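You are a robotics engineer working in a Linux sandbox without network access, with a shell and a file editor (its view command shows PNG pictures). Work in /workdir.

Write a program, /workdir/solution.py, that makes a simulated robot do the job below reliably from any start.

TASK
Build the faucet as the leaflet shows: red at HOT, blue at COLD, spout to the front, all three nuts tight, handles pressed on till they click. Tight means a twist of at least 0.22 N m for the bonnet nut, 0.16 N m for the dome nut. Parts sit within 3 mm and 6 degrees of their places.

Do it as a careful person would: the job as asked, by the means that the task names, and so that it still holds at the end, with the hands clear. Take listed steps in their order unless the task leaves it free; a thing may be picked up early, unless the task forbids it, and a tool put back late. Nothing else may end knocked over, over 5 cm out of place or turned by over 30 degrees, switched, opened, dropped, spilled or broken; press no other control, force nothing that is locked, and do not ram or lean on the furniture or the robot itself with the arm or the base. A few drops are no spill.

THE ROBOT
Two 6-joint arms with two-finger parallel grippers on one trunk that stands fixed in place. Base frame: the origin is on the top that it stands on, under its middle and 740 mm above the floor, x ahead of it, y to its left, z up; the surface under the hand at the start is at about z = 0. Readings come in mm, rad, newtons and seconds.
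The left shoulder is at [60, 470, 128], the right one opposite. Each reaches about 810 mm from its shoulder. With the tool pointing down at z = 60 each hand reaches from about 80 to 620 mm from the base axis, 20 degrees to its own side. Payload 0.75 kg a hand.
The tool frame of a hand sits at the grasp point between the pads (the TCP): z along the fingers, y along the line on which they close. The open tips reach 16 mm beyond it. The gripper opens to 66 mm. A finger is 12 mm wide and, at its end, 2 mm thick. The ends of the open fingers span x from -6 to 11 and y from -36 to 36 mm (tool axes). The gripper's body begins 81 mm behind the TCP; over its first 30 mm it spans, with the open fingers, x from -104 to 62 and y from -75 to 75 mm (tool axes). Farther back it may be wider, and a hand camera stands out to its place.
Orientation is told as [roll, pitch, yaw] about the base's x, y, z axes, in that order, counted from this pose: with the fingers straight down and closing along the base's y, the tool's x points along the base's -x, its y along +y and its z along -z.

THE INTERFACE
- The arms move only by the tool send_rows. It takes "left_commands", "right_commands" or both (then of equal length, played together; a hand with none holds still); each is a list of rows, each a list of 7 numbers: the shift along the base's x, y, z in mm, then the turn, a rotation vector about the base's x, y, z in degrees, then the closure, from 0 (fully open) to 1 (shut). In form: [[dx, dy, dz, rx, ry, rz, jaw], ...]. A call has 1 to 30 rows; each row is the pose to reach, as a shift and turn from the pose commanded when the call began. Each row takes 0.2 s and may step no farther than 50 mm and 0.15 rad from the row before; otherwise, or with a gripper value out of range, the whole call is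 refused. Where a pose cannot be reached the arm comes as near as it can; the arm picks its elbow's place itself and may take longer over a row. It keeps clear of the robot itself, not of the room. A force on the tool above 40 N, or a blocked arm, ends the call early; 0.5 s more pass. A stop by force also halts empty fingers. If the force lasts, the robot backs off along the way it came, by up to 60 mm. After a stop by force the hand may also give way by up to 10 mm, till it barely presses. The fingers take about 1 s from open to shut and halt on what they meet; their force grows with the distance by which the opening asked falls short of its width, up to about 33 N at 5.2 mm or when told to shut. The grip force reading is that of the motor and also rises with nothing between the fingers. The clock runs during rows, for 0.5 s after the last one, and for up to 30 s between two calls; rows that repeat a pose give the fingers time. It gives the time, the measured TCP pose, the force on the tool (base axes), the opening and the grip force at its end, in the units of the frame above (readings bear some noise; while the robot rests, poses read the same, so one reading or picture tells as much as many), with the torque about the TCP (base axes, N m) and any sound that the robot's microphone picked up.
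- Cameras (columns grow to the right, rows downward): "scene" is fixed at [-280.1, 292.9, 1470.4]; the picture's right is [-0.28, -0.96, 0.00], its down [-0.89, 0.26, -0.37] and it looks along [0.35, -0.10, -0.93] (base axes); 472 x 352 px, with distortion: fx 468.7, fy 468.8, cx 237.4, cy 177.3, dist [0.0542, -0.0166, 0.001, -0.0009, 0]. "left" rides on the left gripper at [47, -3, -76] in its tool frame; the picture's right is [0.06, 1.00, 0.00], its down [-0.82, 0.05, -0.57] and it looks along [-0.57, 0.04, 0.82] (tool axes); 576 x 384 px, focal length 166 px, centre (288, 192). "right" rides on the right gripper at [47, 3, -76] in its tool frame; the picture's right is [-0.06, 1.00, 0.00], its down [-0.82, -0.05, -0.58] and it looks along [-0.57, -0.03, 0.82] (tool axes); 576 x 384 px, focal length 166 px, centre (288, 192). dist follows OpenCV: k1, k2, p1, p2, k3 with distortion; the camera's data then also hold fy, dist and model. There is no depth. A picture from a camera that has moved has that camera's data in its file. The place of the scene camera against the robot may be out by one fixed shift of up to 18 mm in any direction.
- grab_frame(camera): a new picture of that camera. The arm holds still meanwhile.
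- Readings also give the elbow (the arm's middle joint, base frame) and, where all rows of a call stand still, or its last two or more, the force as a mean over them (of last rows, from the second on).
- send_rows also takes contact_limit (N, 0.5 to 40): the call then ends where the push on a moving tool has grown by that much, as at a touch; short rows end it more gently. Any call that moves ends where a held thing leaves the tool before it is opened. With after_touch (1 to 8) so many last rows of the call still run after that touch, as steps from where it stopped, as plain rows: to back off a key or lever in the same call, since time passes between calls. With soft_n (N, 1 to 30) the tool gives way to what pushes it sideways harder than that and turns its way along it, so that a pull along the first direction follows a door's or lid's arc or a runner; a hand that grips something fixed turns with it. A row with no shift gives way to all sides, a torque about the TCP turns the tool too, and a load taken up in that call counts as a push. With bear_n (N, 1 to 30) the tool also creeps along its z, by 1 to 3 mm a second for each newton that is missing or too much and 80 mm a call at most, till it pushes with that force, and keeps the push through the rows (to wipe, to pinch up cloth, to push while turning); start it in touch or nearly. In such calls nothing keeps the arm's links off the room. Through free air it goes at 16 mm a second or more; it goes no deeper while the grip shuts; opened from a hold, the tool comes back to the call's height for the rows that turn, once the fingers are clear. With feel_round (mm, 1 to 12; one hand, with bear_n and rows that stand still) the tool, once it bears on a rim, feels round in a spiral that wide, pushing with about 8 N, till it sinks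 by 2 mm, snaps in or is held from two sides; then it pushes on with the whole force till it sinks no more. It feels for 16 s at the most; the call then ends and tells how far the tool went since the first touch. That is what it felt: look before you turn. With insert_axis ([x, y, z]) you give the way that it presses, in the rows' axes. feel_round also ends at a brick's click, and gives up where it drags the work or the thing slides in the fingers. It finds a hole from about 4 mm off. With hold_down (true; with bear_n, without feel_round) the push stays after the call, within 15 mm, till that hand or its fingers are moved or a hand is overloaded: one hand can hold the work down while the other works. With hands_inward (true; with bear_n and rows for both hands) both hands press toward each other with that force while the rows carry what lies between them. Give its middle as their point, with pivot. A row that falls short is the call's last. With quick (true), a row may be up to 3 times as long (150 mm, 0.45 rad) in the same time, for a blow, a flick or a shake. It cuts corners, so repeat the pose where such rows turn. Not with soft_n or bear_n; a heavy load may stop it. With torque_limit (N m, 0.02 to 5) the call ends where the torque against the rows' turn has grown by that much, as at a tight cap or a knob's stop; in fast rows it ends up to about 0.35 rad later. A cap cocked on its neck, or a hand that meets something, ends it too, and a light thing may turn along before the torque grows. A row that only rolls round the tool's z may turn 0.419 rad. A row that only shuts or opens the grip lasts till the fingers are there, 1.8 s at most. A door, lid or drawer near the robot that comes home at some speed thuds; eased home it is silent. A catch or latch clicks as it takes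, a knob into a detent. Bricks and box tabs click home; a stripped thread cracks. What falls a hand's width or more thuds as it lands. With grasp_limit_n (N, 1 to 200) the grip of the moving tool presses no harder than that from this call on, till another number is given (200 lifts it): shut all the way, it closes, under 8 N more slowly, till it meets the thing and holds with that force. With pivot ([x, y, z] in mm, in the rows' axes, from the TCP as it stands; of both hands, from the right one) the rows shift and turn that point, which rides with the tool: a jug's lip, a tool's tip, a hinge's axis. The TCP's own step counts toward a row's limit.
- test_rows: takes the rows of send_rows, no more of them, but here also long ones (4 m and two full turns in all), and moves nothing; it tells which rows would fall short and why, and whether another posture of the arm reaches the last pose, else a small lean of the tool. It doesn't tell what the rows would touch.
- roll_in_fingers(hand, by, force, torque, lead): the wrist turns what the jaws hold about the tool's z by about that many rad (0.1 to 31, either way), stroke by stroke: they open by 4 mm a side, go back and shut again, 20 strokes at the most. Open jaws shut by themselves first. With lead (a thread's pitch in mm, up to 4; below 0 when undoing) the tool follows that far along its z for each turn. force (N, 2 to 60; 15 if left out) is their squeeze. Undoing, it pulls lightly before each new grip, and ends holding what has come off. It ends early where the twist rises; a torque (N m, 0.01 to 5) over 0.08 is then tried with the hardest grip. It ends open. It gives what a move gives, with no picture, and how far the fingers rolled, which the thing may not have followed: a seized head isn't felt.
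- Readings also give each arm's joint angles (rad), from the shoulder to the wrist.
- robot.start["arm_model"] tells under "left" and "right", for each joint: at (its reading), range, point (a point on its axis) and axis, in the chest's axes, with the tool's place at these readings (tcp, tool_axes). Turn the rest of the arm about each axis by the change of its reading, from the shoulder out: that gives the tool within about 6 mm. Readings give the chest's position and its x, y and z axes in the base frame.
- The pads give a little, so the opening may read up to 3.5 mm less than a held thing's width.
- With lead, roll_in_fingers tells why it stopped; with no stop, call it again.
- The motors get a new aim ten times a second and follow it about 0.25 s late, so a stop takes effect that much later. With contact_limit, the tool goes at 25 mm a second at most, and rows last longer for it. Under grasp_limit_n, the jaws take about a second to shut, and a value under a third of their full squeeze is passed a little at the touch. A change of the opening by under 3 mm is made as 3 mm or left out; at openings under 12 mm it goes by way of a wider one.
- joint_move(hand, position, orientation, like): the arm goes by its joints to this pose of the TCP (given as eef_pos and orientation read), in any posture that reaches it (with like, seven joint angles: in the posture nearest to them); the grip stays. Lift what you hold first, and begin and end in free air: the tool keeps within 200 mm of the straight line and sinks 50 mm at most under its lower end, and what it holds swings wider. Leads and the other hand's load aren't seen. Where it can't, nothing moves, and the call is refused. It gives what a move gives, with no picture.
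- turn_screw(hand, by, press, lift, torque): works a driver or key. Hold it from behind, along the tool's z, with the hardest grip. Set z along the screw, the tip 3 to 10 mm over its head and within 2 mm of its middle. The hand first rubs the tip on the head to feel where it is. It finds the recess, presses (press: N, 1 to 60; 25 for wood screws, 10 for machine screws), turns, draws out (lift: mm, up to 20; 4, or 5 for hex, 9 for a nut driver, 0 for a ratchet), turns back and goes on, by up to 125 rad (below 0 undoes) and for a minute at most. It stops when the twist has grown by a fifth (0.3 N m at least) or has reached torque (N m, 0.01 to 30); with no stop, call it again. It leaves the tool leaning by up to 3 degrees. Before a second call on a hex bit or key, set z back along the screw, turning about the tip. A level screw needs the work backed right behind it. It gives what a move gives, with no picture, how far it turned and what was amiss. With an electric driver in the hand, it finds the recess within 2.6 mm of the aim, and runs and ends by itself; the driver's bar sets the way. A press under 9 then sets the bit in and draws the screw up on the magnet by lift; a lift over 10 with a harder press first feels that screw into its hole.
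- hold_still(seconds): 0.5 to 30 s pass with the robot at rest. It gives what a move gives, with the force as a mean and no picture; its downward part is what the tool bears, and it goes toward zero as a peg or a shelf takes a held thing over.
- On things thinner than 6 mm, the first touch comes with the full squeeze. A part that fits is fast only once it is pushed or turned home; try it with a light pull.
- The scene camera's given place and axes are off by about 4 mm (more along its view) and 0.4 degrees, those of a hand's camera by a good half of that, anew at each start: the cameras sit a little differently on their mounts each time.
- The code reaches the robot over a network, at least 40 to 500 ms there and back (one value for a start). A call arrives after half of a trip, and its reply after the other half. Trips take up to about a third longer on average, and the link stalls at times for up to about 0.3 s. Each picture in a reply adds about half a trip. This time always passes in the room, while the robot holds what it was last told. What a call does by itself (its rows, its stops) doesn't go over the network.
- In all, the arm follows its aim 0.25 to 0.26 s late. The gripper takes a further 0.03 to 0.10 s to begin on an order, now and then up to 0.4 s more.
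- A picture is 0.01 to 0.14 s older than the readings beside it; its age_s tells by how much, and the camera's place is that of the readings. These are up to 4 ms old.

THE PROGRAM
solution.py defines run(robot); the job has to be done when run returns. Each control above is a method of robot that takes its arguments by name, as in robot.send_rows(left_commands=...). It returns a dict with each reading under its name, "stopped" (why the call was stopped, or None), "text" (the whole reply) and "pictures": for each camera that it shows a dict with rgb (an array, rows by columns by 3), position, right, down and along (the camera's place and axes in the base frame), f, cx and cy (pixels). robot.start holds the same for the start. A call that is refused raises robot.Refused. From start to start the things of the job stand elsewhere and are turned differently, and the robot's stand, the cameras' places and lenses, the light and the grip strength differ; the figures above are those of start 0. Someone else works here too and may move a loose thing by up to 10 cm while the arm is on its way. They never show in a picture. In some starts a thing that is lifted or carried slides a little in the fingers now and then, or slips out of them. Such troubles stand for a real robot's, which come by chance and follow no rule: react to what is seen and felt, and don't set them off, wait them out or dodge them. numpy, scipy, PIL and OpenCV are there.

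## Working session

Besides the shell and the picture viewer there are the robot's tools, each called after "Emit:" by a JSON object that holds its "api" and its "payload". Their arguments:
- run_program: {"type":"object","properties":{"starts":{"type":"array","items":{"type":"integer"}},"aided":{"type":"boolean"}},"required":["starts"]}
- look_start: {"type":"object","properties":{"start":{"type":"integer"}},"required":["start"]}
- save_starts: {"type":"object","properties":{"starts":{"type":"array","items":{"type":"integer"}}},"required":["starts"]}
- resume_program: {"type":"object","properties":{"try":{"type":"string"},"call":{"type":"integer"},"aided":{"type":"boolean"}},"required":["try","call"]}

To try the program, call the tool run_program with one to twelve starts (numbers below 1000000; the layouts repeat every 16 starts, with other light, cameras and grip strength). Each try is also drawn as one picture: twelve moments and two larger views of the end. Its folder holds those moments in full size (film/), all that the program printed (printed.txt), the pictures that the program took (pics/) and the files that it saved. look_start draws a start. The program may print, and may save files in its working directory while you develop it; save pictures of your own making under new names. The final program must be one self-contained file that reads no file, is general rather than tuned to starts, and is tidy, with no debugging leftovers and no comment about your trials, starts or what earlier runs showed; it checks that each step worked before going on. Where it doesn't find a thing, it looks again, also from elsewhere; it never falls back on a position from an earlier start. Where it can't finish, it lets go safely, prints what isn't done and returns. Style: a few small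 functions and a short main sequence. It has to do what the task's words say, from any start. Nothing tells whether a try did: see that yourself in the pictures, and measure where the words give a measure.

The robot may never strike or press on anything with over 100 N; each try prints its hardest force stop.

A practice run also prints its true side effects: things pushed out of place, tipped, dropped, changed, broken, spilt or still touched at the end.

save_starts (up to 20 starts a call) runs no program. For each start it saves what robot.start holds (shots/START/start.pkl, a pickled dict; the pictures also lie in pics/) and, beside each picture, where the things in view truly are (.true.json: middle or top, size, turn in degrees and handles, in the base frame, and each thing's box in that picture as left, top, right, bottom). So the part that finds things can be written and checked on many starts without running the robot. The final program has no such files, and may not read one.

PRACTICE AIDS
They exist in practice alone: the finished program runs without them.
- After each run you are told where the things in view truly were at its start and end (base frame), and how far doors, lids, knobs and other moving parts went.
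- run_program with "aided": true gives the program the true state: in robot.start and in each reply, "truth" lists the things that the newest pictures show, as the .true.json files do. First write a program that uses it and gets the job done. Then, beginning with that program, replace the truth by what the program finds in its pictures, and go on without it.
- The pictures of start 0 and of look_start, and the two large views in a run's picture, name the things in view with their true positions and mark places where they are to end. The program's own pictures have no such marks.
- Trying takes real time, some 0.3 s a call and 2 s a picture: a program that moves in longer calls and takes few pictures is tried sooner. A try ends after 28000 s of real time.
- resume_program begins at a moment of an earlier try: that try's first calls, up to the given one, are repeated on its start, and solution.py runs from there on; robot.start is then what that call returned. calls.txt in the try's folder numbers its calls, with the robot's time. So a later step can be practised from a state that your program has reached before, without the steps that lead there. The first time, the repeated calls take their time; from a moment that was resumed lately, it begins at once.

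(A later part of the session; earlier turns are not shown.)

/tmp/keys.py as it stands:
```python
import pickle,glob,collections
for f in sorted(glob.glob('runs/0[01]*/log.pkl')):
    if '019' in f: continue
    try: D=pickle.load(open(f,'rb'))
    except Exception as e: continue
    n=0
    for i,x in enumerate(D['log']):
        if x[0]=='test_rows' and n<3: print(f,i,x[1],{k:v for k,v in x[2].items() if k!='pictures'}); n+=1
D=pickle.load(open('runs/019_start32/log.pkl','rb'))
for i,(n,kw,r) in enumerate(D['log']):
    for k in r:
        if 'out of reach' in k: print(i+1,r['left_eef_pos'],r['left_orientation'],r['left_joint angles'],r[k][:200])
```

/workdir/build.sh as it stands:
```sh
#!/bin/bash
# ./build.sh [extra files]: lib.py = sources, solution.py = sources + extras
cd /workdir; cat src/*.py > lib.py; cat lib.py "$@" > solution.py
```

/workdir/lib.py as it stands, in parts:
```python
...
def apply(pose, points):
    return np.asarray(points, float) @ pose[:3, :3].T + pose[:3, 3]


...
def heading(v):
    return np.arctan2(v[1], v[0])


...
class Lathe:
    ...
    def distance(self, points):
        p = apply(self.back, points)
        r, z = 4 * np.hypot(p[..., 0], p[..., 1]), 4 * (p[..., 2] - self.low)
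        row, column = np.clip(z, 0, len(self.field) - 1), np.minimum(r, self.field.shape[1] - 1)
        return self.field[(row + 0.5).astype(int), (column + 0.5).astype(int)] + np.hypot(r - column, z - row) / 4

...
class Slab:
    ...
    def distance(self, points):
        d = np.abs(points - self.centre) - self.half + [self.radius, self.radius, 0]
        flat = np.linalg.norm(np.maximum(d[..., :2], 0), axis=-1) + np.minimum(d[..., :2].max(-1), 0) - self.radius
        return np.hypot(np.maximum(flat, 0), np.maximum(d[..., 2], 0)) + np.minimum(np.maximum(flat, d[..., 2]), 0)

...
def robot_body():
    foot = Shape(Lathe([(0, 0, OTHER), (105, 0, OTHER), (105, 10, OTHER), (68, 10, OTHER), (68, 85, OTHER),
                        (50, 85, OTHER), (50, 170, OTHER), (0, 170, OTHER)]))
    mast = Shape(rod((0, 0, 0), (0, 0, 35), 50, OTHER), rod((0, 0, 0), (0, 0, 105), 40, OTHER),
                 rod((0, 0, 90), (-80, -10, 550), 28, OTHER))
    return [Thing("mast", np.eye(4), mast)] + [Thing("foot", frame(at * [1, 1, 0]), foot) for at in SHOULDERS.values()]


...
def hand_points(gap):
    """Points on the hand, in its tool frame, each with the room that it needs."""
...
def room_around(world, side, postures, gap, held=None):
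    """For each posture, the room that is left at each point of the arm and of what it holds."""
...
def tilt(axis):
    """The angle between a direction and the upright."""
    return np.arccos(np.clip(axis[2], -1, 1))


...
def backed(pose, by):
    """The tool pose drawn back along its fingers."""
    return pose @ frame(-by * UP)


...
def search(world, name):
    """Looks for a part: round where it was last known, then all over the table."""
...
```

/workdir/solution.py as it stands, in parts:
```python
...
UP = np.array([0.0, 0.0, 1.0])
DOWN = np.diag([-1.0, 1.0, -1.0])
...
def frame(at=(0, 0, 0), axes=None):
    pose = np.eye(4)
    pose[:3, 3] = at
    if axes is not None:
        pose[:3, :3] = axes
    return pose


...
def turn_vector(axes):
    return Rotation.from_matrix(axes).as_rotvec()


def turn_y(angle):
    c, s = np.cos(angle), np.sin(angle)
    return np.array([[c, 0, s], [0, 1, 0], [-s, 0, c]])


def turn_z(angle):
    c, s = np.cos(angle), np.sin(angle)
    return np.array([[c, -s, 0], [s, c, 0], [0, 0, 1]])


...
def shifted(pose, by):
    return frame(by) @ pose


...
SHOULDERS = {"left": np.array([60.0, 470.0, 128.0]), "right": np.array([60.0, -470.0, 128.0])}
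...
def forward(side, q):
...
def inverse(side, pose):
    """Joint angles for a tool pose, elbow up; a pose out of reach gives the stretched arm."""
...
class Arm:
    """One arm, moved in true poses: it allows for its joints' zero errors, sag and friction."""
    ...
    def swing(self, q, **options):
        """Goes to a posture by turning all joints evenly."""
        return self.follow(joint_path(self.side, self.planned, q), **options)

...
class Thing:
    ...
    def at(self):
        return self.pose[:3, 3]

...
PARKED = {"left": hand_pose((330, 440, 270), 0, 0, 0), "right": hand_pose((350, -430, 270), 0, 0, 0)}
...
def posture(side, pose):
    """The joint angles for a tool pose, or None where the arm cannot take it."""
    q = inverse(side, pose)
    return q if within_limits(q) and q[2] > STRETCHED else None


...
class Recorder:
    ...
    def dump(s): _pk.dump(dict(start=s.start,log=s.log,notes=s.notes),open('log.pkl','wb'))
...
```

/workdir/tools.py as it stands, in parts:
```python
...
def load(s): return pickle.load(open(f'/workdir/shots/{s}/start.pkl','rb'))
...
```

```bash
cd /workdir; sed -i "s/    n=0/    n=0\n    if not isinstance(D,dict): continue/" /tmp/keys.py; ./py /tmp/keys.py | cut -c1-330; grep -l test_rows runs/*/calls.txt | head
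```

```text
44 [195.1, 440.1, 76.5] [-0.024, 0.03, 0.599] [0.162, -0.644, 0.0, 2.653, 0.044, 1.136, 0.742] row 2 (row 2: the arm would meet the robot's body; short by 5.0 mm and 0.0 rad)
46 [194.8, 439.8, 76.1] [-0.024, 0.032, 0.597] [0.164, -0.642, 0.0, 2.655, 0.044, 1.136, 0.744] row 1 (row 1: the arm would meet the robot's body; short by 7.0 mm and 0.0 rad)
47 [194.7, 439.9, 76.0] [-0.023, 0.032, 0.597] [0.164, -0.642, 0.0, 2.655, 0.044, 1.136, 0.744] row 1 (row 1: the arm would meet the robot's body; short by 14.0 mm and 0.017 rad)
48 [194.8, 439.8, 75.9] [-0.023, 0.032, 0.597] [0.164, -0.642, 0.0, 2.655, 0.044, 1.136, 0.744] row 1 (row 1: the arm would meet the robot's body; short by 11.0 mm and 0.0 rad)
49 [194.6, 439.7, 75.6] [-0.023, 0.033, 0.597] [0.164, -0.641, 0.0, 2.655, 0.044, 1.136, 0.744] row 1 (row 1: the arm would meet the robot's body; short by 11.0 mm and 0.0 rad)
50 [194.6, 439.8, 75.5] [-0.023, 0.033, 0.597] [0.164, -0.641, 0.0, 2.656, 0.044, 1.136, 0.744] row 2 (row 2: the arm would meet the robot's body; short by 4.0 mm and 0.0 rad)
64 [196.6, 439.5, 83.5] [-0.012, 0.033, 0.854] [0.171, -0.648, 0.0, 2.63, 0.038, 1.168, 1.011] row 1 (row 1: the arm would meet the robot's body; short by 14.0 mm and 0.0 rad)
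65 [196.5, 439.6, 83.3] [-0.01, 0.033, 0.854] [0.171, -0.648, 0.0, 2.63, 0.038, 1.168, 1.011] row 1 (row 1: the arm would meet the robot's body; short by 13.0 mm and 0.0 rad)
66 [196.4, 439.6, 83.2] [-0.01, 0.033, 0.854] [0.171, -0.648, 0.0, 2.63, 0.038, 1.168, 1.011] row 1 (row 1: the arm would meet the robot's body; short by 13.0 mm and 0.0 rad)
67 [196.3, 439.6, 83.1] [-0.01, 0.033, 0.854] [0.171, -0.648, 0.0, 2.632, 0.038, 1.168, 1.011] row 2 (row 2: the arm would meet the robot's body; short by 4.0 mm and 0.0 rad)
81 [196.7, 440.0, 84.7] [-0.005, 0.037, 0.855] [0.169, -0.642, 0.0, 2.623, 0.037, 1.176, 1.009] row 1 (row 1: the arm would meet the robot's body; short by 10.0 mm and 0.0 rad)
82 [195.8, 439.9, 83.8] [-0.005, 0.037, 0.855] [0.169, -0.646, 0.0, 2.628, 0.037, 1.175, 1.009] row 1 (row 1: the arm would meet the robot's body; short by 12.0 mm and 0.0 rad)
83 [196.1, 439.9, 83.7] [-0.007, 0.035, 0.855] [0.169, -0.646, 0.0, 2.628, 0.037, 1.173, 1.009] row 1 (row 1: the arm would meet the robot's body; short by 12.0 mm and 0.0 rad)
84 [196.0, 439.9, 83.6] [-0.007, 0.035, 0.855] [0.169, -0.646, 0.0, 2.63, 0.037, 1.173, 1.009] row 2 (row 2: the arm would meet the robot's body; short by 4.0 mm and 0.0 rad)
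98 [196.4, 439.9, 85.1] [-0.009, 0.035, 0.857] [0.168, -0.649, 0.0, 2.627, 0.038, 1.176, 1.009] row 1 (row 1: the arm would meet the robot's body; short by 10.0 mm and 0.0 rad)
99 [196.3, 439.9, 85.0] [-0.009, 0.035, 0.857] [0.168, -0.649, 0.0, 2.627, 0.038, 1.176, 1.009] row 1 (row 1: the arm would meet the robot's body; short by 12.0 mm and 0.0 rad)
100 [196.2, 440.0, 84.9] [-0.009, 0.035, 0.857] [0.166, -0.649, 0.0, 2.627, 0.038, 1.176, 1.009] row 1 (row 1: the arm would meet the robot's body; short by 12.0 mm and 0.0 rad)
101 [196.2, 440.3, 85.4] [-0.012, 0.033, 0.859] [0.164, -0.656, 0.0, 2.628, 0.038, 1.176, 1.009] row 3 (row 3: the arm would meet the robot's body; short by 4.0 mm and 0.0 rad)
115 [197.7, 440.3, 84.9] [-0.016, 0.035, 0.857] [0.157, -0.648, 0.0, 2.627, 0.042, 1.171, 0.998] row 1 (row 1: the arm would meet the robot's body; short by 9.0 mm and 0.0 rad)
116 [197.5, 440.4, 84.8] [-0.014, 0.035, 0.857] [0.157, -0.648, 0.0, 2.627, 0.042, 1.171, 0.998] row 1 (row 1: the arm would meet the robot's body; short by 12.0 mm and 0.0 rad)
117 [197.3, 440.4, 84.7] [-0.014, 0.035, 0.857] [0.157, -0.649, 0.0, 2.627, 0.042, 1.171, 0.998] row 1 (row 1: the arm would meet the robot's body; short by 11.0 mm and 0.0 rad)
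118 [197.0, 440.3, 84.8] [-0.014, 0.035, 0.857] [0.157, -0.651, 0.0, 2.628, 0.042, 1.173, 0.997] row 3 (row 3: the arm would meet the robot's body; short by 4.0 mm and 0.0 rad)
132 [196.5, 440.4, 85.0] [-0.014, 0.033, 0.86] [0.162, -0.654, 0.0, 2.628, 0.04, 1.175, 1.007] row 1 (row 1: the arm would meet the robot's body; short by 8.0 mm and 0.0 rad)
133 [196.2, 440.5, 84.9] [-0.014, 0.033, 0.86] [0.162, -0.654, 0.0, 2.628, 0.04, 1.175, 1.007] row 1 (row 1: the arm would meet the robot's body; short by 12.0 mm and 0.0 rad)
134 [196.1, 440.5, 84.9] [-0.014, 0.033, 0.86] [0.162, -0.654, 0.0, 2.628, 0.04, 1.175, 1.007] row 1 (row 1: the arm would meet the robot's body; short by 12.0 mm and 0.0 rad)
135 [196.0, 440.7, 84.9] [-0.012, 0.035, 0.86] [0.162, -0.656, 0.0, 2.63, 0.04, 1.175, 1.007] row 3 (row 3: the arm would meet the robot's body; short by 4.0 mm and 0.0 rad)
149 [198.0, 440.1, 84.4] [-0.014, 0.035, 0.859] [0.159, -0.646, 0.0, 2.627, 0.042, 1.168, 1.002] row 1 (row 1: the arm would meet the robot's body; short by 9.0 mm and 0.0 rad)
150 [195.6, 440.6, 85.0] [-0.005, 0.035, 0.86] [0.168, -0.651, 0.0, 2.627, 0.035, 1.18, 1.012] row 1 (row 1: the arm would meet the robot's body; short by 10.0 mm and 0.0 rad)
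151 [195.6, 440.7, 85.1] [-0.005, 0.033, 0.86] [0.168, -0.653, 0.0, 2.627, 0.035, 1.18, 1.012] row 1 (row 1: the arm would meet the robot's body; short by 11.0 mm and 0.017 rad)
152 [194.7, 440.9, 85.6] [-0.005, 0.033, 0.86] [0.166, -0.656, 0.0, 2.628, 0.035, 1.183, 1.012] row 3 (row 3: the arm would meet the robot's body; short by 4.0 mm and 0.0 rad)
```

```bash
cd /workdir; cp -r src bak/src5; cat > exp.py <<'E'
import pickle
def run(robot):
    rng=np.random.default_rng(1); out=[]
    arms=[Arm(robot,'left'),Arm(robot,'right')]
    for a in arms: a.swing(inverse(a.side,PARKED[a.side]))
    n=0
    while n<700:
        side='left' if n<550 else 'right'; a=arms[side=='right']
        mode=rng.random()
        if side=='left' and mode<0.65:
            az=rng.uniform(-1.7,0.9); r=rng.uniform(95,215); at=SHOULDERS[side]*[1,1,0]+[r*np.cos(az),r*np.sin(az),0]
        else:
            az=rng.uniform(-1.3,1.6); r=rng.uniform(50,190); at=np.array([r*np.cos(az),r*np.sin(az),0])
        at[2]=rng.choice([20,30,45,80,110,130])
        lean=rng.choice([0,0,0,0.26,0.52,0.78])*rng.choice([-1,1])
        pose=frame(at,turn_z(rng.uniform(-np.pi,np.pi))@turn_y(lean)@DOWN)
        high=shifted(pose,120*UP)
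        if posture(side,pose) is None or posture(side,high) is None: continue
        start=forward(side,a.order); q0=a.order; q1=inverse(side,high)
        poses=[forward(side,q) for q in np.linspace(q0,q1,9)[1:]]+[shifted(pose,h*UP) for h in (90,60,40,20,10,0)]
        rows=[[*(p[:3,3]-start[:3,3]),*np.degrees(turn_vector(p[:3,:3]@start[:3,:3].T)),0.5] for p in poses]
        try: t=robot.test_rows(**{side+'_commands':rows})['text']
        except robot.Refused as e: t='REF '+str(e)
        out.append((side,pose,t)); n+=1
        if n<9: print(at.round(),t)
    pickle.dump(out,open('tests.pkl','wb'))
E
./build.sh exp.py; sed -i '/#dev$/d' solution.py
```

```text
(no output)
```

Emit:
{"api": "run_program", "payload": {"starts": [0]}}

```text
start 0: the program ran to its end; ended at 41 s after 702 calls; force stops 0; side effects: none; picture: runs/020_start0/film.png
truly, at the start (base frame, mm): faucet base middle [120.0, 200.0, 63.0], turned 90.0 degrees; hot cartridge middle [197.0, 444.0, 24.0], turned 103.0 degrees; bell cover middle [280.0, 123.0, 14.0], turned 150.0 degrees; cold cartridge middle [267.0, 229.0, 24.0], turned -117.0 degrees; bell cover middle [363.0, 165.0, 14.0], turned -69.0 degrees; bearing ring middle [230.0, 490.0, 22.0], turned -102.0 degrees; swivel spout middle [338.0, 621.0, 16.0], turned -175.0 degrees; bonnet nut middle [144.0, -8.0, 8.0], turned -96.0 degrees; hot handle middle [449.0, -138.0, 13.0], turned -71.0 degrees; bonnet nut middle [337.0, -152.0, 8.0], turned -121.0 degrees; cold handle middle [355.0, -31.0, 13.0], turned -9.0 degrees; dome nut middle [534.0, -36.0, 11.0], turned -76.0 degrees; slotted lid middle [409.0, -513.0, 13.0], turned -88.0 degrees; mesh lid middle [409.0, -423.0, 13.0], turned -87.0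 degrees; small-parts cup middle [389.0, -330.0, 50.0], turned -92.0 degrees; carrier frame middle [259.0, -550.0, 18.0], turned -90.0 degrees
truly, at the end (base frame, mm): faucet base middle [120.0, 200.0, 63.0], turned 90.0 degrees; hot cartridge middle [197.0, 444.0, 24.0], turned 103.0 degrees; bell cover middle [280.0, 123.0, 14.0], turned 150.0 degrees; cold cartridge middle [267.0, 229.0, 24.0], turned -117.0 degrees; bell cover middle [363.0, 165.0, 14.0], turned -69.0 degrees; bearing ring middle [230.0, 490.0, 22.0], turned -102.0 degrees; swivel spout middle [338.0, 621.0, 16.0], turned -175.0 degrees; bonnet nut middle [144.0, -8.0, 8.0], turned -96.0 degrees; hot handle middle [449.0, -138.0, 13.0], turned -71.0 degrees; bonnet nut middle [337.0, -152.0, 8.0], turned -121.0 degrees; cold handle middle [355.0, -31.0, 13.0], turned -9.0 degrees; dome nut middle [534.0, -36.0, 11.0], turned -76.0 degrees; small-parts cup middle [389.0, -330.0, 50.0], turned -92.0 degrees; faucet parts board middle [325.0, 505.0, 25.0], turned -102.0 degrees; mesh lid middle [409.0, -423.0, 13.0], turned -87.0 degrees; cutlery cup middle [249.0, -330.0, 50.0], turned -88.0 degrees
[141. 548. 110.] left hand would fall short: row 13, 14 (row 13: the arm would meet the robot's body; short by 9.0 mm and 0.0 rad; no clear posture reaches the last pose from here; it does with the tool turned by [-0.157, 0.087, -0.192] rad about the base axes)
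[186. 328.  20.] every row is in reach
[109. 353.  45.] left hand would fall short: row 13, 14 (row 13: the arm would meet the robot's body; short by 6.0 mm and 0.0 rad; no clear posture reaches the last pose from here; it does with the tool turned by [0.14, 0.209, 0.0] rad about the base axes)
[199. 628.  20.] every row is in reach
[167. 585.  80.] every row is in reach
[158.  82.  45.] every row is in reach
[257. 464.  80.] every row is in reach
[43. 64. 20.] left hand would fall short: row 11, 12, 13, 14 (row 11: the arm would meet the robot's body; short by 18.0 mm and 0.0 rad; no clear posture reaches the last pose from here; it does with the tool turned by [0.087, 0.244, 0.07] rad about the base axes)
```

```bash
cd /workdir; cat > /tmp/body.py <<'E'
from lib import *
import pickle,re,collections
T=pickle.load(open('runs/020_start0/tests.pkl','rb'))
C=collections.Counter(); S=[]
H=(120,90,60,40,20,10,0)
for side,pose,t in T:
    if t.startswith('every'): S+= [(side,shifted(pose,h*UP),True) for h in H]; C['ok']+=1; continue
    m=re.search(r'short: row ([\d, ]+) \(row (\d+): ([^;]*); short by ([\d.]+)',t)
    if not m: C[t[:60]]+=1; continue
    C[m[3]]+=1; first=int(m[2])
    if first<=8: C['early']+=1; continue
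    S+=[(side,shifted(pose,h*UP),True) for h in H[:first-8]]
    S.append((side,shifted(pose,H[first-8]*UP),False))
print(C)
pickle.dump(S,open('/tmp/S.pkl','wb'))
body=robot_body()
class W:
    def depth(s,p): return np.min([t.distance(p) for t in body],axis=0)
R=np.array([(room_around(W(),side,[inverse(side,p)],33)[0][:-9][hand_points(33)[:,2]<100].min() if p[2,3]>19 else 0,ok,np.hypot(*p[:2,3])<200) for side,p,ok in S])
def rr(side,p):
    h=hand_points(33); return (W().depth(apply(p,h[:,:3]))-h[:,3]).min()
R[:,0]=[rr(s,p) for s,p,ok in S]
for mast in (0,1):
  for lo in range(-20,60,5):
    k=(R[:,0]>=lo)&(R[:,0]<lo+5)&(R[:,2]==mast); print('mast' if mast else 'foot',lo,int(R[k,1].sum()),int((1-R[k,1]).sum()))
E
./py /tmp/body.py
```

```text
Counter({'ok': 394, "the arm would meet the robot's body": 217, 'early': 108, 'joint 6 at its end (1 is at the shoulder)': 89})
foot -20 6 12
foot -15 3 12
foot -10 22 19
foot -5 34 20
foot 0 58 12
foot 5 65 9
foot 10 49 12
foot 15 76 10
foot 20 94 13
foot 25 80 8
foot 30 106 8
foot 35 90 3
foot 40 104 4
foot 45 100 1
foot 50 89 0
foot 55 101 0
mast -20 29 5
mast -15 58 5
mast -10 66 3
mast -5 65 1
mast 0 83 0
mast 5 79 0
mast 10 103 0
mast 15 65 0
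mast 20 77 0
mast 25 58 0
mast 30 72 0
mast 35 62 0
mast 40 54 0
mast 45 51 0
mast 50 66 0
mast 55 50 0
```

```bash
cd /workdir; cat > /tmp/body2.py <<'E'
from lib import *
import pickle
np.set_printoptions(precision=2,suppress=True,linewidth=200)
S=[s for s in pickle.load(open('/tmp/S.pkl','rb')) if np.hypot(*s[1][:2,3])>=200 and s[0]=='left']
ok=np.array([s[2] for s in S]); P=np.array([s[1] for s in S]); Q=np.array([inverse('left',p) for p in P])
print(len(S),(~ok).sum())
# points in tool frame -> (r,z) about the shoulder axis
def rz(pt):
    w=P[:,:3,:3]@np.array(pt,float)+P[:,:3,3]-SHOULDERS['left']*[1,1,0]; return np.hypot(w[:,0],w[:,1]),w[:,2]
import itertools
res=[]
for x,y,z in itertools.product(range(-120,121,20),range(0,101,25),range(-200,21,20)):
    r=np.minimum(rz((x,y,z))[0],rz((x,-y,z))[0]); h=rz((x,0,z))[1]
    for top in (100,140,180,220,260,400):
        d=np.maximum(r,0)+np.maximum(h-top,0)
        th=np.percentile(d[ok],0.3); res.append(((d[~ok]<th).sum(),x,y,z,top,round(th)))
res.sort(reverse=True); print(res[:12])
for p,q in zip(P[~ok][:50],Q[~ok][:50]):
    w=p[:3,3]-SHOULDERS['left']*[1,1,0]; print(round(np.hypot(*w[:2])),round(w[2]),q,round(np.degrees(tilt(-p[:3,2]))))
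E
./py /tmp/body2.py
```

```text
2102 150
[(np.int64(58), 0, 25, -20, 100, 114), (np.int64(54), 0, 25, -40, 100, 130), (np.int64(52), 0, 50, -40, 100, 113), (np.int64(52), 0, 25, -60, 140, 110), (np.int64(47), 0, 50, -20, 100, 96), (np.int64(46), 0, 0, -20, 100, 127), (np.int64(44), 0, 25, -60, 100, 142), (np.int64(43), 0, 50, -80, 140, 109), (np.int64(42), 0, 50, -60, 100, 125), (np.int64(41), 20, 50, -60, 100, 118), (np.int64(41), 0, 50, -60, 140, 91), (np.int64(38), 20, 25, -20, 100, 104)]
112 120 [ 1.87 -0.56  2.66 -0.53  1.64  2.48] 45
126 55 [-1.17 -0.65  2.74  0.    1.06  0.21] 0
108 85 [-0.6  -0.82  2.7   0.    1.26  0.15] 0
119 90 [-0.88 -0.47  2.6   0.34  1.42  0.61] 30
133 85 [-1.65 -0.53  2.66  0.45  1.33 -2.31] 30
168 50 [ 0.03 -0.2   2.55  0.43  1.17  0.64] 30
162 40 [-1.12 -0.44  2.67  0.    0.91 -1.78] 0
101 80 [-1.35 -0.85  2.73  0.    1.26  0.59] 0
126 90 [-0.14 -0.73  2.65  0.    1.23  2.39] 0
169 30 [-0.06 -0.38  2.67  0.    0.85 -1.99] 0
172 60 [ 0.05 -0.16  2.61  0.67  1.26  0.6 ] 45
101 80 [-0.04 -0.85  2.73  0.    1.26  2.6 ] 0
124 90 [-1.19 -0.74  2.65  0.    1.23 -1.06] 0
116 85 [-0.91 -0.77  2.68  0.    1.23 -1.68] 0
213 20 [-0.03 -0.22  2.92 -1.44  0.73  2.5 ] 45
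137 90 [ 0.04 -0.22  2.53 -0.46  1.5  -0.48] 45
126 105 [-1.26 -1.03  2.78  0.53  1.36 -1.58] 30
145 80 [-0.98 -0.62  2.63  0.    1.13 -1.88] 0
97 90 [ 0.33 -0.88  2.7   0.    1.32  0.13] 0
120 90 [ 0.59 -0.76  2.66  0.    1.24 -1.15] 0
138 90 [ 0.24 -0.68  2.62  0.    1.2   1.33] 0
135 90 [ 0.28 -0.5   2.54 -0.14  1.32  2.65] 15
116 90 [-1.14 -0.78  2.67  0.    1.26  1.53] 0
120 80 [-0.41 -0.75  2.69  0.    1.2  -2.74] 0
105 100 [-0.43 -0.71  2.62 -0.19  1.41 -0.77] 15
107 100 [-2.1  -0.87  2.69  0.26  1.36 -1.74] 15
190 65 [ 0.45 -0.36  2.76 -0.89  1.1   2.31] 45
109 135 [ 0.4  -1.12  2.7  -0.52  1.61 -1.49] 30
147 45 [ 0.2  -0.52  2.71  0.    0.96 -2.6 ] 0
100 90 [-1.33 -0.16  2.46 -0.14  1.6  -0.14] 45
108 120 [-1.87 -0.78  2.65  0.44  1.56  0.96] 30
168 45 [ 0.4  -0.43  2.65  0.    0.93 -0.84] 0
118 80 [-0.4  -0.17  2.53 -0.35  1.51  2.79] 45
124 90 [-1.58 -0.74  2.65  0.    1.23  0.78] 0
136 70 [ 0.89 -0.68  2.8  -0.55  1.2  -1.12] 30
118 90 [ 0.79 -0.77  2.66  0.    1.25  0.66] 0
137 65 [ 0.34 -1.16  2.95 -0.34  0.93  0.72] 30
120 85 [ 0.42 -0.63  2.64  0.21  1.3  -2.3 ] 15
121 100 [-0.27 -0.64  2.66 -0.44  1.43 -0.89] 30
139 65 [-0.2  -0.62  2.68  0.    1.08 -0.61] 0
128 85 [-0.65 -0.71  2.66  0.    1.2  -1.46] 0
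114 90 [ 0.26 -0.79  2.67  0.    1.26  1.23] 0
124 85 [-1.89 -0.5   2.64  0.4   1.37 -2.42] 30
123 90 [-1.66 -0.51  2.55  0.05  1.36  0.18] 15
147 85 [-0.73 -0.63  2.61  0.    1.16 -1.89] 0
172 65 [ 1.38 -0.47  2.7  -0.6   1.07  2.04] 30
135 80 [ 0.55 -0.67  2.66  0.    1.16 -1.25] 0
112 80 [-1.63 -0.79  2.71  0.    1.22 -0.61] 0
133 60 [-0.93 -0.63  2.71  0.    1.06 -2.5 ] 0
135 85 [ 0.22 -0.68  2.64  0.    1.18  2.02] 0
```

```bash
cd /workdir; cat > /tmp/body3.py <<'E'
from lib import *
import pickle,itertools
np.set_printoptions(precision=2,suppress=True,linewidth=200)
S=[s for s in pickle.load(open('/tmp/S.pkl','rb')) if np.hypot(*s[1][:2,3])>=200 and s[0]=='left']
ok=np.array([s[2] for s in S]); P=np.array([s[1] for s in S]); Q=np.array([inverse('left',p) for p in P])
sh=SHOULDERS['left']
A1=np.array([turn_z(q[0]) for q in Q]); A2=np.array([turn_z(q[0])@turn_y(q[1]) for q in Q])
obs={('l1',x,z):sh+A1@np.array([x,0,z-128.]) for x in (-20,0,20) for z in range(0,200,20)}
obs.update({('l2',x,z):sh+A2@np.array([x,0,float(z)]) for x in (0,30) for z in range(20,300,40)})
pts=list(itertools.product(range(-120,81,20),range(0,81,20),range(-200,21,20)))
cands=[]
for pt in pts:
    W=[P[:,:3,:3]@np.array([pt[0],s*pt[1],pt[2]],float)+P[:,:3,3] for s in(-1,1)]
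    for k,o in obs.items():
        d=np.minimum(*(np.linalg.norm(w-o,axis=1) for w in W)); th=np.sort(d[ok])[6]
        cands.append((pt,k,th,d[~ok]<th+3))
left=np.ones((~ok).sum(),bool)
for _ in range(6):
    b=max(cands,key=lambda c:(c[3]&left).sum()); left&=~b[3]; print(b[:3],left.sum())
print(Q[~ok][left])
E
./py /tmp/body3.py
```

```text
((0, 40, -60), ('l1', 0, 40), np.float64(142.68959221367405)) 64
((0, 40, -20), ('l1', 20, 20), np.float64(119.17092017826945)) 41
((-20, 0, -160), ('l2', 0, 180), np.float64(225.63047643745222)) 31
((20, 20, 20), ('l1', 20, 20), np.float64(91.73728904852348)) 22
((60, 80, -20), ('l1', 20, 60), np.float64(54.523742647011545)) 16
((-40, 20, -200), ('l2', 0, 260), np.float64(257.7113205032064)) 11
[[ 0.03 -0.2   2.55  0.43  1.17  0.64]
 [ 0.28 -0.5   2.54 -0.14  1.32  2.65]
 [-0.73 -0.63  2.61  0.    1.16 -1.89]
 [ 0.2  -0.36  2.63  0.53  1.15 -2.25]
 [-0.11 -0.47  2.53 -0.19  1.28 -0.7 ]
 [-1.67 -0.62  2.61  0.    1.15 -1.2 ]
 [ 0.39 -0.17  2.67 -0.68  0.89 -0.85]
 [-0.36 -0.52  2.84  0.7   0.51  1.88]
 [-0.67 -0.49  2.54 -0.05  1.35 -0.18]
 [ 1.24 -0.32  2.5  -0.36  1.36  2.53]
 [-0.9  -0.5   2.55 -0.15  1.32 -0.54]]
```

```bash
cd /workdir; cat > /tmp/body4.py <<'E'
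from lib import *
import pickle,re
np.set_printoptions(precision=2,suppress=True,linewidth=200)
T=pickle.load(open('runs/020_start0/tests.pkl','rb'))
rows=[]
for side,p,t in T:
    w=p[:3,3]-SHOULDERS['left']*[1,1,0]; r=np.hypot(*w[:2])
    if side=='left' and r<175 and w[2]<50:
        loc=turn_z(-heading(w))@p[:3,:3]
        m=re.search(r'short: row ([\d, ]+) \(row (\d+): ([^;]*); short by ([\d.]+)',t)
        rows.append((r,f"r {r:.0f} z {w[2]:.0f} toolz {loc[:,2]} toolx {loc[:,0]} q {inverse('left',p)[1:]} {'OK' if not m else m[2]+m[3][:12]}"))
for r,s in sorted(rows):
    if 'joint 6' not in s and r>118: print(s)
E
./py /tmp/body4.py
```

```text
r 118 z 20 toolz [-0.31 -0.63 -0.71] toolx [ 0.32  0.64 -0.7 ] q [ 0.05  2.58 -0.37  1.24  2.89] 10the arm woul
r 118 z 30 toolz [ 0.  0. -1.] toolx [-0.79  0.61  0.  ] q [-0.61  2.82  0.    0.93  0.66] 10the arm woul
r 120 z 20 toolz [ 0.  0. -1.] toolx [ 0.92 -0.39  0.  ] q [-0.56  2.83  0.    0.87 -2.74] 10the arm woul
r 120 z 30 toolz [ 0.  0. -1.] toolx [-0.41 -0.91  0.  ] q [-0.6   2.81  0.    0.93 -1.15] 10the arm woul
r 120 z 30 toolz [ 0.  0. -1.] toolx [-0.48 -0.88  0.  ] q [-0.6   2.81  0.    0.93 -1.07] 10the arm woul
r 120 z 45 toolz [-0.08  0.25 -0.97] toolx [ 0.29 -0.92 -0.26] q [-0.51  2.73  0.23  1.1  -2.34] 11the arm woul
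r 120 z 45 toolz [ 0.16 -0.2  -0.97] toolx [-0.59  0.76 -0.26] q [-0.76  2.85 -0.3   1.01  1.49] 11the arm woul
r 121 z 30 toolz [ 0.03  0.25 -0.97] toolx [-0.13 -0.96 -0.26] q [-0.55  2.81  0.3   0.97 -2.04] 10the arm woul
r 121 z 20 toolz [ 0.  0. -1.] toolx [ 0.79 -0.61  0.  ] q [-0.55  2.83  0.    0.86 -2.48] 10the arm woul
r 123 z 30 toolz [-0.1   0.7  -0.71] toolx [-0.1  0.7  0.7] q [-0.04  2.65  0.47  1.24  0.34] 10the arm woul
r 123 z 30 toolz [-0.25  0.07 -0.97] toolx [-0.93  0.27  0.26] q [-0.34  2.67  0.06  1.06  0.16] 10the arm woul
r 123 z 20 toolz [ 0.  0. -1.] toolx [-0.99  0.13  0.  ] q [-0.54  2.83  0.    0.86  0.13] 12the arm woul
r 123 z 30 toolz [ 0.  0. -1.] toolx [-0.97  0.26  0.  ] q [-0.58  2.8   0.    0.92  0.26] 10the arm woul
r 124 z 45 toolz [-0.02  0.5  -0.87] toolx [ 0.03 -0.87 -0.5 ] q [-0.37  2.72  0.43  1.18 -2.51] 11the arm woul
r 124 z 20 toolz [ 0.14  0.21 -0.97] toolx [0.53 0.8  0.26] q [-0.61  2.89  0.34  0.85  1.51] 10the arm woul
r 124 z 20 toolz [ 0.24 -0.1  -0.97] toolx [-0.9   0.36 -0.26] q [-0.78  2.95 -0.22  0.77  0.77] 10the arm woul
r 124 z 30 toolz [ 0.  0. -1.] toolx [-0.49 -0.87  0.  ] q [-0.58  2.8   0.    0.92 -1.06] 10the arm woul
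r 124 z 30 toolz [-0.28  0.41 -0.87] toolx [-0.5   0.71  0.5 ] q [-0.17  2.62  0.28  1.17  0.37] 10the arm woul
r 124 z 30 toolz [ 0.  0. -1.] toolx [-0.71  0.7   0.  ] q [-0.58  2.8   0.    0.92  0.78] 10the arm woul
r 125 z 30 toolz [ 0.  0. -1.] toolx [ 0.95 -0.33  0.  ] q [-0.58  2.8   0.    0.92 -2.81] 10the arm woul
r 126 z 45 toolz [ 0.42  0.27 -0.87] toolx [-0.73 -0.47 -0.5 ] q [-0.88  2.96  0.59  1.08 -1.76] 10the arm woul
r 126 z 20 toolz [-0.41  0.28 -0.87] toolx [-0.72  0.48  0.5 ] q [-0.08  2.57  0.18  1.15  0.22] 10the arm woul
r 126 z 45 toolz [ 0.  0. -1.] toolx [-0.98  0.21  0.  ] q [-0.62  2.76  0.    1.    0.21] 13the arm woul
r 127 z 30 toolz [-0.25 -0.07 -0.97] toolx [-0.93 -0.26  0.26] q [-0.32  2.66 -0.06  1.06 -0.16] 10the arm woul
r 128 z 45 toolz [ 0.  0. -1.] toolx [-0.11 -0.99  0.  ] q [-0.61  2.76  0.    1.   -1.46] 11the arm woul
r 129 z 30 toolz [ 0.  0. -1.] toolx [ 0.71 -0.7   0.  ] q [-0.56  2.79  0.    0.91 -2.36] 10the arm woul
r 130 z 20 toolz [ 0.  0. -1.] toolx [-0.76  0.65  0.  ] q [-0.51  2.81  0.    0.85  0.71] 10the arm woul
r 130 z 45 toolz [ 0.24 -0.1  -0.97] toolx [ 0.89 -0.38  0.26] q [-0.83  2.87 -0.2   0.9  -2.39] 11the arm woul
r 131 z 20 toolz [ 0.  0. -1.] toolx [-0.24 -0.97  0.  ] q [-0.51  2.8   0.    0.84 -1.33] 10the arm woul
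r 131 z 30 toolz [ 0.  0. -1.] toolx [-0.28  0.96  0.  ] q [-0.54  2.78  0.    0.9   1.29] 10the arm woul
r 132 z 45 toolz [ 0.  0. -1.] toolx [-0.38 -0.93  0.  ] q [-0.59  2.75  0.    0.99 -1.19] 11the arm woul
r 133 z 45 toolz [ 0.  0. -1.] toolx [ 0.45 -0.89  0.  ] q [-0.59  2.75  0.    0.99 -2.04] 11the arm woul
r 133 z 45 toolz [ 0.06  0.49 -0.87] toolx [-0.11 -0.86 -0.5 ] q [-0.39  2.74  0.48  1.14 -2.41] 11the arm woul
r 133 z 20 toolz [ 0.  0. -1.] toolx [ 0.8 -0.6  0. ] q [-0.49  2.8   0.    0.84 -2.5 ] 11the arm woul
r 134 z 30 toolz [ 0.44 -0.55 -0.71] toolx [ 0.44 -0.55  0.7 ] q [-0.3   2.92 -0.76  1.1  -0.51] 9the arm woul
r 135 z 20 toolz [ 0.  0. -1.] toolx [-0.31 -0.95  0.  ] q [-0.49  2.79  0.    0.84 -1.25] 10the arm woul
r 135 z 30 toolz [-0.18 -0.19 -0.97] toolx [-0.67 -0.7   0.26] q [-0.33  2.67 -0.17  1.03 -0.49] 10the arm woul
r 135 z 45 toolz [ 0.  0. -1.] toolx [0.44 0.9  0.  ] q [-0.58  2.74  0.    0.98  2.02] 11the arm woul
r 136 z 30 toolz [ 0.28 -0.41 -0.87] toolx [ 0.49 -0.72  0.5 ] q [-0.51  2.88 -0.63  0.98 -0.96] 11the arm woul
r 136 z 30 toolz [ 0.  0. -1.] toolx [-0.99  0.15  0.  ] q [-0.52  2.77  0.    0.89  0.15] 14the arm woul
r 137 z 45 toolz [ 0.49 -0.08 -0.87] toolx [-0.86  0.15 -0.5 ] q [-1.11  3.01 -0.37  0.83  0.77] 12the arm woul
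r 139 z 45 toolz [ 0.  0. -1.] toolx [-0.82 -0.58  0.  ] q [-0.56  2.73  0.    0.97 -0.61] 12the arm woul
r 140 z 20 toolz [-0.26  0.02 -0.97] toolx [-0.96  0.08  0.26] q [-0.24  2.63  0.02  1.    0.05] OK
r 141 z 20 toolz [ 0.  0. -1.] toolx [-0.49  0.87  0.  ] q [-0.46  2.78  0.    0.82  1.06] 10the arm woul
r 142 z 20 toolz [ 0.26  0.02 -0.97] toolx [-0.96 -0.06 -0.26] q [-0.7   2.93  0.04  0.66 -0.12] 12the arm woul
r 143 z 30 toolz [ 0.  0. -1.] toolx [-0.59 -0.81  0.  ] q [-0.49  2.75  0.    0.88 -0.94] 11the arm woul
r 145 z 20 toolz [ 0.  0. -1.] toolx [ 0.35 -0.94  0.  ] q [-0.44  2.76  0.    0.82 -1.92] 11the arm woul
r 145 z 20 toolz [ 0.  0. -1.] toolx [-0.99 -0.14  0.  ] q [-0.44  2.76  0.    0.82 -0.14] OK
r 145 z 20 toolz [ 0.  0. -1.] toolx [ 0.3  -0.95  0.  ] q [-0.44  2.76  0.    0.82 -1.88] 10the arm woul
r 147 z 45 toolz [ 0.  0. -1.] toolx [ 0.86 -0.51  0.  ] q [-0.52  2.71  0.    0.96 -2.6 ] 14the arm woul
r 147 z 45 toolz [ 0.  0. -1.] toolx [ 0.32 -0.95  0.  ] q [-0.52  2.71  0.    0.96 -1.89] 11the arm woul
r 147 z 20 toolz [ 0.32 -0.38 -0.87] toolx [-0.56  0.66 -0.5 ] q [-0.47  2.91 -0.71  0.86  2.13] 10the arm woul
r 147 z 45 toolz [ 0.47  0.52 -0.71] toolx [-0.47 -0.53 -0.7 ] q [-0.4   2.9   0.81  1.14 -2.48] 10the arm woul
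r 147 z 45 toolz [ 0.  0. -1.] toolx [-0.37 -0.93  0.  ] q [-0.52  2.71  0.    0.96 -1.2 ] 11the arm woul
r 149 z 30 toolz [-0.14 -0.22 -0.97] toolx [-0.51 -0.82  0.26] q [-0.31  2.65 -0.21  1.   -0.64] 10the arm woul
r 150 z 20 toolz [-0.23  0.12 -0.97] toolx [-0.86  0.45  0.26] q [-0.22  2.61  0.11  0.99  0.29] OK
r 150 z 30 toolz [ 0.  0. -1.] toolx [-0.42 -0.91  0.  ] q [-0.46  2.73  0.    0.87 -1.14] 11the arm woul
r 151 z 45 toolz [ 0.  0. -1.] toolx [-0.84 -0.55  0.  ] q [-0.5   2.7   0.    0.95 -0.58] 12the arm woul
r 152 z 45 toolz [ 0.  0. -1.] toolx [-0.56  0.83  0.  ] q [-0.5   2.7   0.    0.95  0.98] 11the arm woul
r 152 z 45 toolz [-0.17 -0.47 -0.87] toolx [ 0.29  0.82 -0.5 ] q [-0.2   2.57 -0.38  1.19  2.6 ] 11the arm woul
r 154 z 45 toolz [ 0.  0. -1.] toolx [-0.61 -0.79  0.  ] q [-0.49  2.69  0.    0.95 -0.92] 12the arm woul
r 154 z 45 toolz [ 0.  0. -1.] toolx [ 0.86 -0.51  0.  ] q [-0.49  2.69  0.    0.94 -2.61] OK
r 155 z 20 toolz [ 0.  0. -1.] toolx [-0.68 -0.74  0.  ] q [-0.4   2.73  0.    0.81 -0.83] 11the arm woul
r 155 z 45 toolz [ 0.22 -0.13 -0.97] toolx [ 0.83 -0.5   0.26] q [-0.66  2.81 -0.25  0.82 -2.21] 13the arm woul
r 156 z 45 toolz [ 0.  0. -1.] toolx [ 0.77 -0.64  0.  ] q [-0.48  2.68  0.    0.94 -2.45] 14the arm woul
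r 156 z 45 toolz [ 0.39  0.31 -0.87] toolx [0.68 0.54 0.5 ] q [-0.66  2.89  0.66  0.91  1.38] 12the arm woul
r 157 z 30 toolz [ 0.  0. -1.] toolx [0.64 0.77 0.  ] q [-0.43  2.71  0.    0.86  2.26] 12the arm woul
r 160 z 30 toolz [ 0.  0. -1.] toolx [ 0.29 -0.96  0.  ] q [-0.42  2.7   0.    0.86 -1.86] 13the arm woul
r 160 z 45 toolz [ 0.  0. -1.] toolx [ 0.85 -0.52  0.  ] q [-0.47  2.67  0.    0.94 -2.59] OK
r 160 z 20 toolz [ 0.54 -0.45 -0.71] toolx [-0.54  0.46 -0.7 ] q [-0.28  2.97 -1.03  0.94  2.59] 10the arm woul
r 161 z 45 toolz [ 0.  0. -1.] toolx [-0.96 -0.27  0.  ] q [-0.46  2.67  0.    0.93 -0.27] OK
r 162 z 45 toolz [ 0.2   0.16 -0.97] toolx [0.74 0.62 0.26] q [-0.6   2.78  0.29  0.83  2.  ] 13the arm woul
r 162 z 30 toolz [ 0.  0. -1.] toolx [-0.04 -1.    0.  ] q [-0.41  2.7   0.    0.85 -1.53] 12the arm woul
r 162 z 30 toolz [-0.48  0.14 -0.87] toolx [-0.83  0.25  0.5 ] q [0.   2.42 0.1  1.24 0.13] OK
r 162 z 20 toolz [ 0.  0. -1.] toolx [ 0.21 -0.98  0.  ] q [-0.37  2.71  0.    0.8  -1.78] 12the arm woul
r 163 z 45 toolz [ 0.  0. -1.] toolx [ 0.92 -0.38  0.  ] q [-0.45  2.66  0.    0.93 -2.75] OK
r 163 z 45 toolz [ 0.49 -0.09 -0.87] toolx [-0.85  0.16 -0.5 ] q [-0.88  2.96 -0.39  0.62  0.74] 14the arm woul
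r 164 z 20 toolz [ 0.06  0.49 -0.87] toolx [-0.1  -0.86 -0.5 ] q [-0.19  2.69  0.57  0.97 -2.43] 12the arm woul
r 165 z 45 toolz [ 0.  0. -1.] toolx [-0.17 -0.98  0.  ] q [-0.44  2.66  0.    0.93 -1.4 ] 14the arm woul
r 165 z 45 toolz [ 0.2   0.16 -0.97] toolx [0.75 0.61 0.26] q [-0.58  2.77  0.29  0.82  2.02] 14the arm woul
r 167 z 30 toolz [ 0.  0. -1.] toolx [-0.26  0.97  0.  ] q [-0.39  2.68  0.    0.85  1.31] 12the arm woul
r 167 z 30 toolz [ 0.  0. -1.] toolx [ 0.68 -0.73  0.  ] q [-0.39  2.68  0.    0.85 -2.32] OK
r 168 z 30 toolz [ 0.  0. -1.] toolx [0.9  0.43 0.  ] q [-0.38  2.68  0.    0.85  2.7 ] OK
r 168 z 45 toolz [ 0.  0. -1.] toolx [-0.84  0.54  0.  ] q [-0.43  2.65  0.    0.93  0.57] OK
r 168 z 30 toolz [-0.1   0.49 -0.87] toolx [-0.17  0.85  0.5 ] q [-0.14  2.58  0.45  1.09  0.6 ] 12the arm woul
r 168 z 45 toolz [ 0.  0. -1.] toolx [-0.67 -0.74  0.  ] q [-0.43  2.65  0.    0.93 -0.84] 14the arm woul
r 168 z 45 toolz [-0.3  -0.64 -0.71] toolx [-0.3  -0.65  0.7 ] q [ 0.06  2.42 -0.44  1.36 -0.38] OK
r 169 z 20 toolz [ 0.  0. -1.] toolx [ 0.41 -0.91  0.  ] q [-0.34  2.69  0.    0.79 -1.99] 13the arm woul
r 169 z 45 toolz [ 0.09  0.49 -0.87] toolx [-0.16 -0.85 -0.5 ] q [-0.29  2.66  0.55  1.06 -2.3 ] 12the arm woul
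r 170 z 20 toolz [-0.13 -0.22 -0.97] toolx [-0.48 -0.84  0.26] q [-0.2   2.6  -0.24  0.94 -0.67] OK
r 170 z 30 toolz [-0.38  0.32 -0.87] toolx [-0.66  0.56  0.5 ] q [-0.01  2.43  0.23  1.21  0.31] OK
r 171 z 20 toolz [ 0.  0. -1.] toolx [-0.21  0.98  0.  ] q [-0.33  2.68  0.    0.79  1.36] 12the arm woul
r 172 z 45 toolz [ 0.09  0.24 -0.97] toolx [-0.33 -0.91 -0.26] q [-0.44  2.68  0.33  0.91 -1.73] 14the arm woul
r 172 z 45 toolz [ 0.23 -0.44 -0.87] toolx [-0.4   0.77 -0.5 ] q [-0.4   2.74 -0.64  0.98  2.11] 12the arm woul
r 172 z 20 toolz [ 0.13  0.69 -0.71] toolx [0.13 0.7  0.7 ] q [0.01 2.65 0.73 1.1  0.45] 11the arm woul
r 173 z 45 toolz [ 0.35  0.35 -0.87] toolx [-0.61 -0.62 -0.5 ] q [-0.53  2.82  0.69  0.87 -1.85] 13the arm woul
r 173 z 30 toolz [ 0.39  0.59 -0.71] toolx [-0.39 -0.59 -0.7 ] q [-0.18  2.81  0.9   1.03 -2.56] 11the arm woul
r 174 z 30 toolz [ 0.  0. -1.] toolx [-0.2  -0.98  0.  ] q [-0.36  2.66  0.    0.84 -1.37] OK
r 174 z 45 toolz [-0.18  0.68 -0.71] toolx [-0.18  0.69  0.7 ] q [0.03 2.46 0.51 1.32 0.43] OK
```

```bash
cd /workdir; cat > /tmp/body5.py <<'E'
from lib import *
import pickle,itertools
S=[s for s in pickle.load(open('/tmp/S.pkl','rb')) if np.hypot(*s[1][:2,3])>=200 and s[0]=='left']
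ok=np.array([s[2] for s in S]); P=np.array([s[1] for s in S])
sh=SHOULDERS['left']*[1,1,0]; res=[]
for x,y,z,top in itertools.product((-10,0,10),range(0,81,10),range(-120,1,10),range(0,140,10)):
    W=[P[:,:3,:3]@np.array([x,s*y,z],float)+P[:,:3,3]-sh for s in(-1,1)]
    d=np.minimum(*(np.sqrt(w[:,0]**2+w[:,1]**2+np.maximum(w[:,2]-top,0)**2) for w in W))
    th=np.sort(d[~ok])[-5]; res.append(((d[ok]<th).sum(),x,y,z,top,round(th),np.sort(d[~ok])[-5:].round()))
res.sort(key=lambda r:r[0])
for r in res[:8]: print(r)
E
./py /tmp/body5.py
```

```text
(np.int64(251), 10, 0, -90, 60, 189, array([189., 193., 197., 197., 203.]))
(np.int64(256), 10, 10, -90, 60, 184, array([184., 185., 191., 193., 196.]))
(np.int64(256), 10, 20, -80, 60, 173, array([173., 178., 180., 181., 182.]))
(np.int64(264), 0, 0, -80, 70, 179, array([179., 184., 187., 188., 190.]))
(np.int64(265), 0, 20, -60, 20, 189, array([189., 191., 203., 204., 206.]))
(np.int64(265), 10, 10, -70, 50, 179, array([179., 183., 184., 187., 189.]))
(np.int64(270), 10, 20, -80, 70, 168, array([168., 172., 176., 177., 178.]))
(np.int64(272), 10, 10, -80, 60, 179, array([179., 184., 184., 185., 189.]))
```

```bash
cd /workdir; cat > /tmp/body6.py <<'E'
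from lib import *
import pickle,itertools
from scipy.optimize import differential_evolution
S=[s for s in pickle.load(open('/tmp/S.pkl','rb')) if np.hypot(*s[1][:2,3])>=200 and s[0]=='left']
ok=np.array([s[2] for s in S]); P=np.array([s[1] for s in S])
sh=SHOULDERS['left']*[1,1,0]
def D(x,y,z,R,top):
    W=[P[:,:3,:3]@np.array([x,s*y,z],float)+P[:,:3,3]-sh for s in(-1,1)]
    return np.minimum(*(np.hypot(np.maximum(np.hypot(w[:,0],w[:,1])-R,0),np.maximum(w[:,2]-top,0)) for w in W))
def room(p): return np.minimum(D(*p[:5])-p[5],D(*p[6:11])-p[11])
def loss(p):
    r=room(p); return (np.logaddexp(0,-r[ok]/3).sum()+3*np.logaddexp(0,r[~ok]/3).sum())
b=[(-40,40),(0,110),(-200,20),(0,120),(0,220),(0,150)]*2
for seed in (0,1):
    s=differential_evolution(loss,b,seed=seed,maxiter=150,popsize=10,polish=True); r=room(s.x)
    print(s.x.round(),s.fun,(r[ok]<0).sum(),(r[~ok]>0).sum(),np.sort(r[~ok])[-15:].round())
E
time ./py /tmp/body6.py
```

```text
[  0.  31. -43.  76.  75.  70.   3.  38. -87.   0. 173.  74.] 352.86847847225454 61 19 [ 1.  2.  3.  3.  4.  4.  5.  7.  7.  9. 10. 10. 23. 26. 32.]
[   3.   31.  -45.    8.   36.  146.  -31.   30. -195.   12.   86.  139.] 431.74870256523445 72 25 [ 4.  5.  5.  5.  5.  8.  9.  9. 11. 11. 12. 13. 24. 27. 30.]
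real	0m21.559s
user	0m21.488s
sys	0m0.058s
```

```bash
cd /workdir; cat > /tmp/body7.py <<'E'
from lib import *
import pickle,itertools
S=[s for s in pickle.load(open('/tmp/S.pkl','rb')) if np.hypot(*s[1][:2,3])>=200 and s[0]=='left']
ok=np.array([s[2] for s in S]); P=np.array([s[1] for s in S])
body=robot_body()
h=hand_points(33)
old=np.array([(body[1].distance(apply(p,h[:,:3]))-h[:,3]).min() for p in P])
sh=SHOULDERS['left']*[1,1,0]
def D(p,pt,R,top):
    w=apply(p,[pt,np.array(pt)*[1,-1,1]])-sh
    return np.hypot(np.hypot(w[:,0],w[:,1])-R,np.maximum(w[:,2]-top,0)).min()
d=np.array([D(p,(0,31,-43),76,75) for p in P])
for th in (66,70,74,78,82):
    bad=(d<th)|(old<0); print(th,(bad&ok).sum(),(~bad&~ok).sum())
for i in np.flatnonzero((d>76)&(old>0)&~ok): print(d[i].round(),old[i].round(),inverse('left',P[i]).round(2),P[i][2,3])
for lean in (0,15,30):
  for z in (23,):
    p=frame((197,444,z),turn_z(-0.19)@turn_y(np.radians(lean))@DOWN); print(lean,p[:3,2].round(2),[round(D(shifted(p,k*UP),(0,31,-43),76,75)) for k in (0,20,45)],[round(D(backed(p,k),(0,31,-43),76,75)) for k in (0,20,50)],inverse('left',p).round(2))
E
time ./py /tmp/body7.py
```

```text
66 89 27
70 112 18
74 148 10
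78 190 6
82 253 3
96.0 22.0 [-0.03 -0.22  2.92 -1.44  0.73  2.5 ] 20.0
78.0 23.0 [-1.66 -0.51  2.55  0.05  1.36  0.18] 90.0
126.0 6.0 [-1.12 -0.97  2.66  0.67  1.87 -2.07] 170.0
77.0 19.0 [-0.61 -0.11  2.73 -0.93  1.01  2.54] 30.0
79.0 36.0 [-0.11 -0.47  2.53 -0.19  1.28 -0.7 ] 90.0
80.0 32.0 [ 0.39 -0.17  2.67 -0.68  0.89 -0.85] 20.0
126.0 4.0 [-0.24 -0.82  2.61 -0.58  1.88  2.27] 170.0
81.0 27.0 [-0.67 -0.49  2.54 -0.05  1.35 -0.18] 90.0
0 [ 0.  0. -1.] [67, 68, 76] [67, 68, 78] [-0.19 -0.48  2.77  0.    0.85  0.  ]
15 [-0.25  0.05 -0.97] [78, 78, 85] [78, 83, 98] [-0.19 -0.25  2.63  0.    1.02  0.  ]
30 [-0.49  0.09 -0.87] [88, 88, 93] [88, 98, 116] [-0.19 -0.03  2.49  0.    1.2   0.  ]
real	0m0.668s
user	0m0.591s
sys	0m0.079s
```

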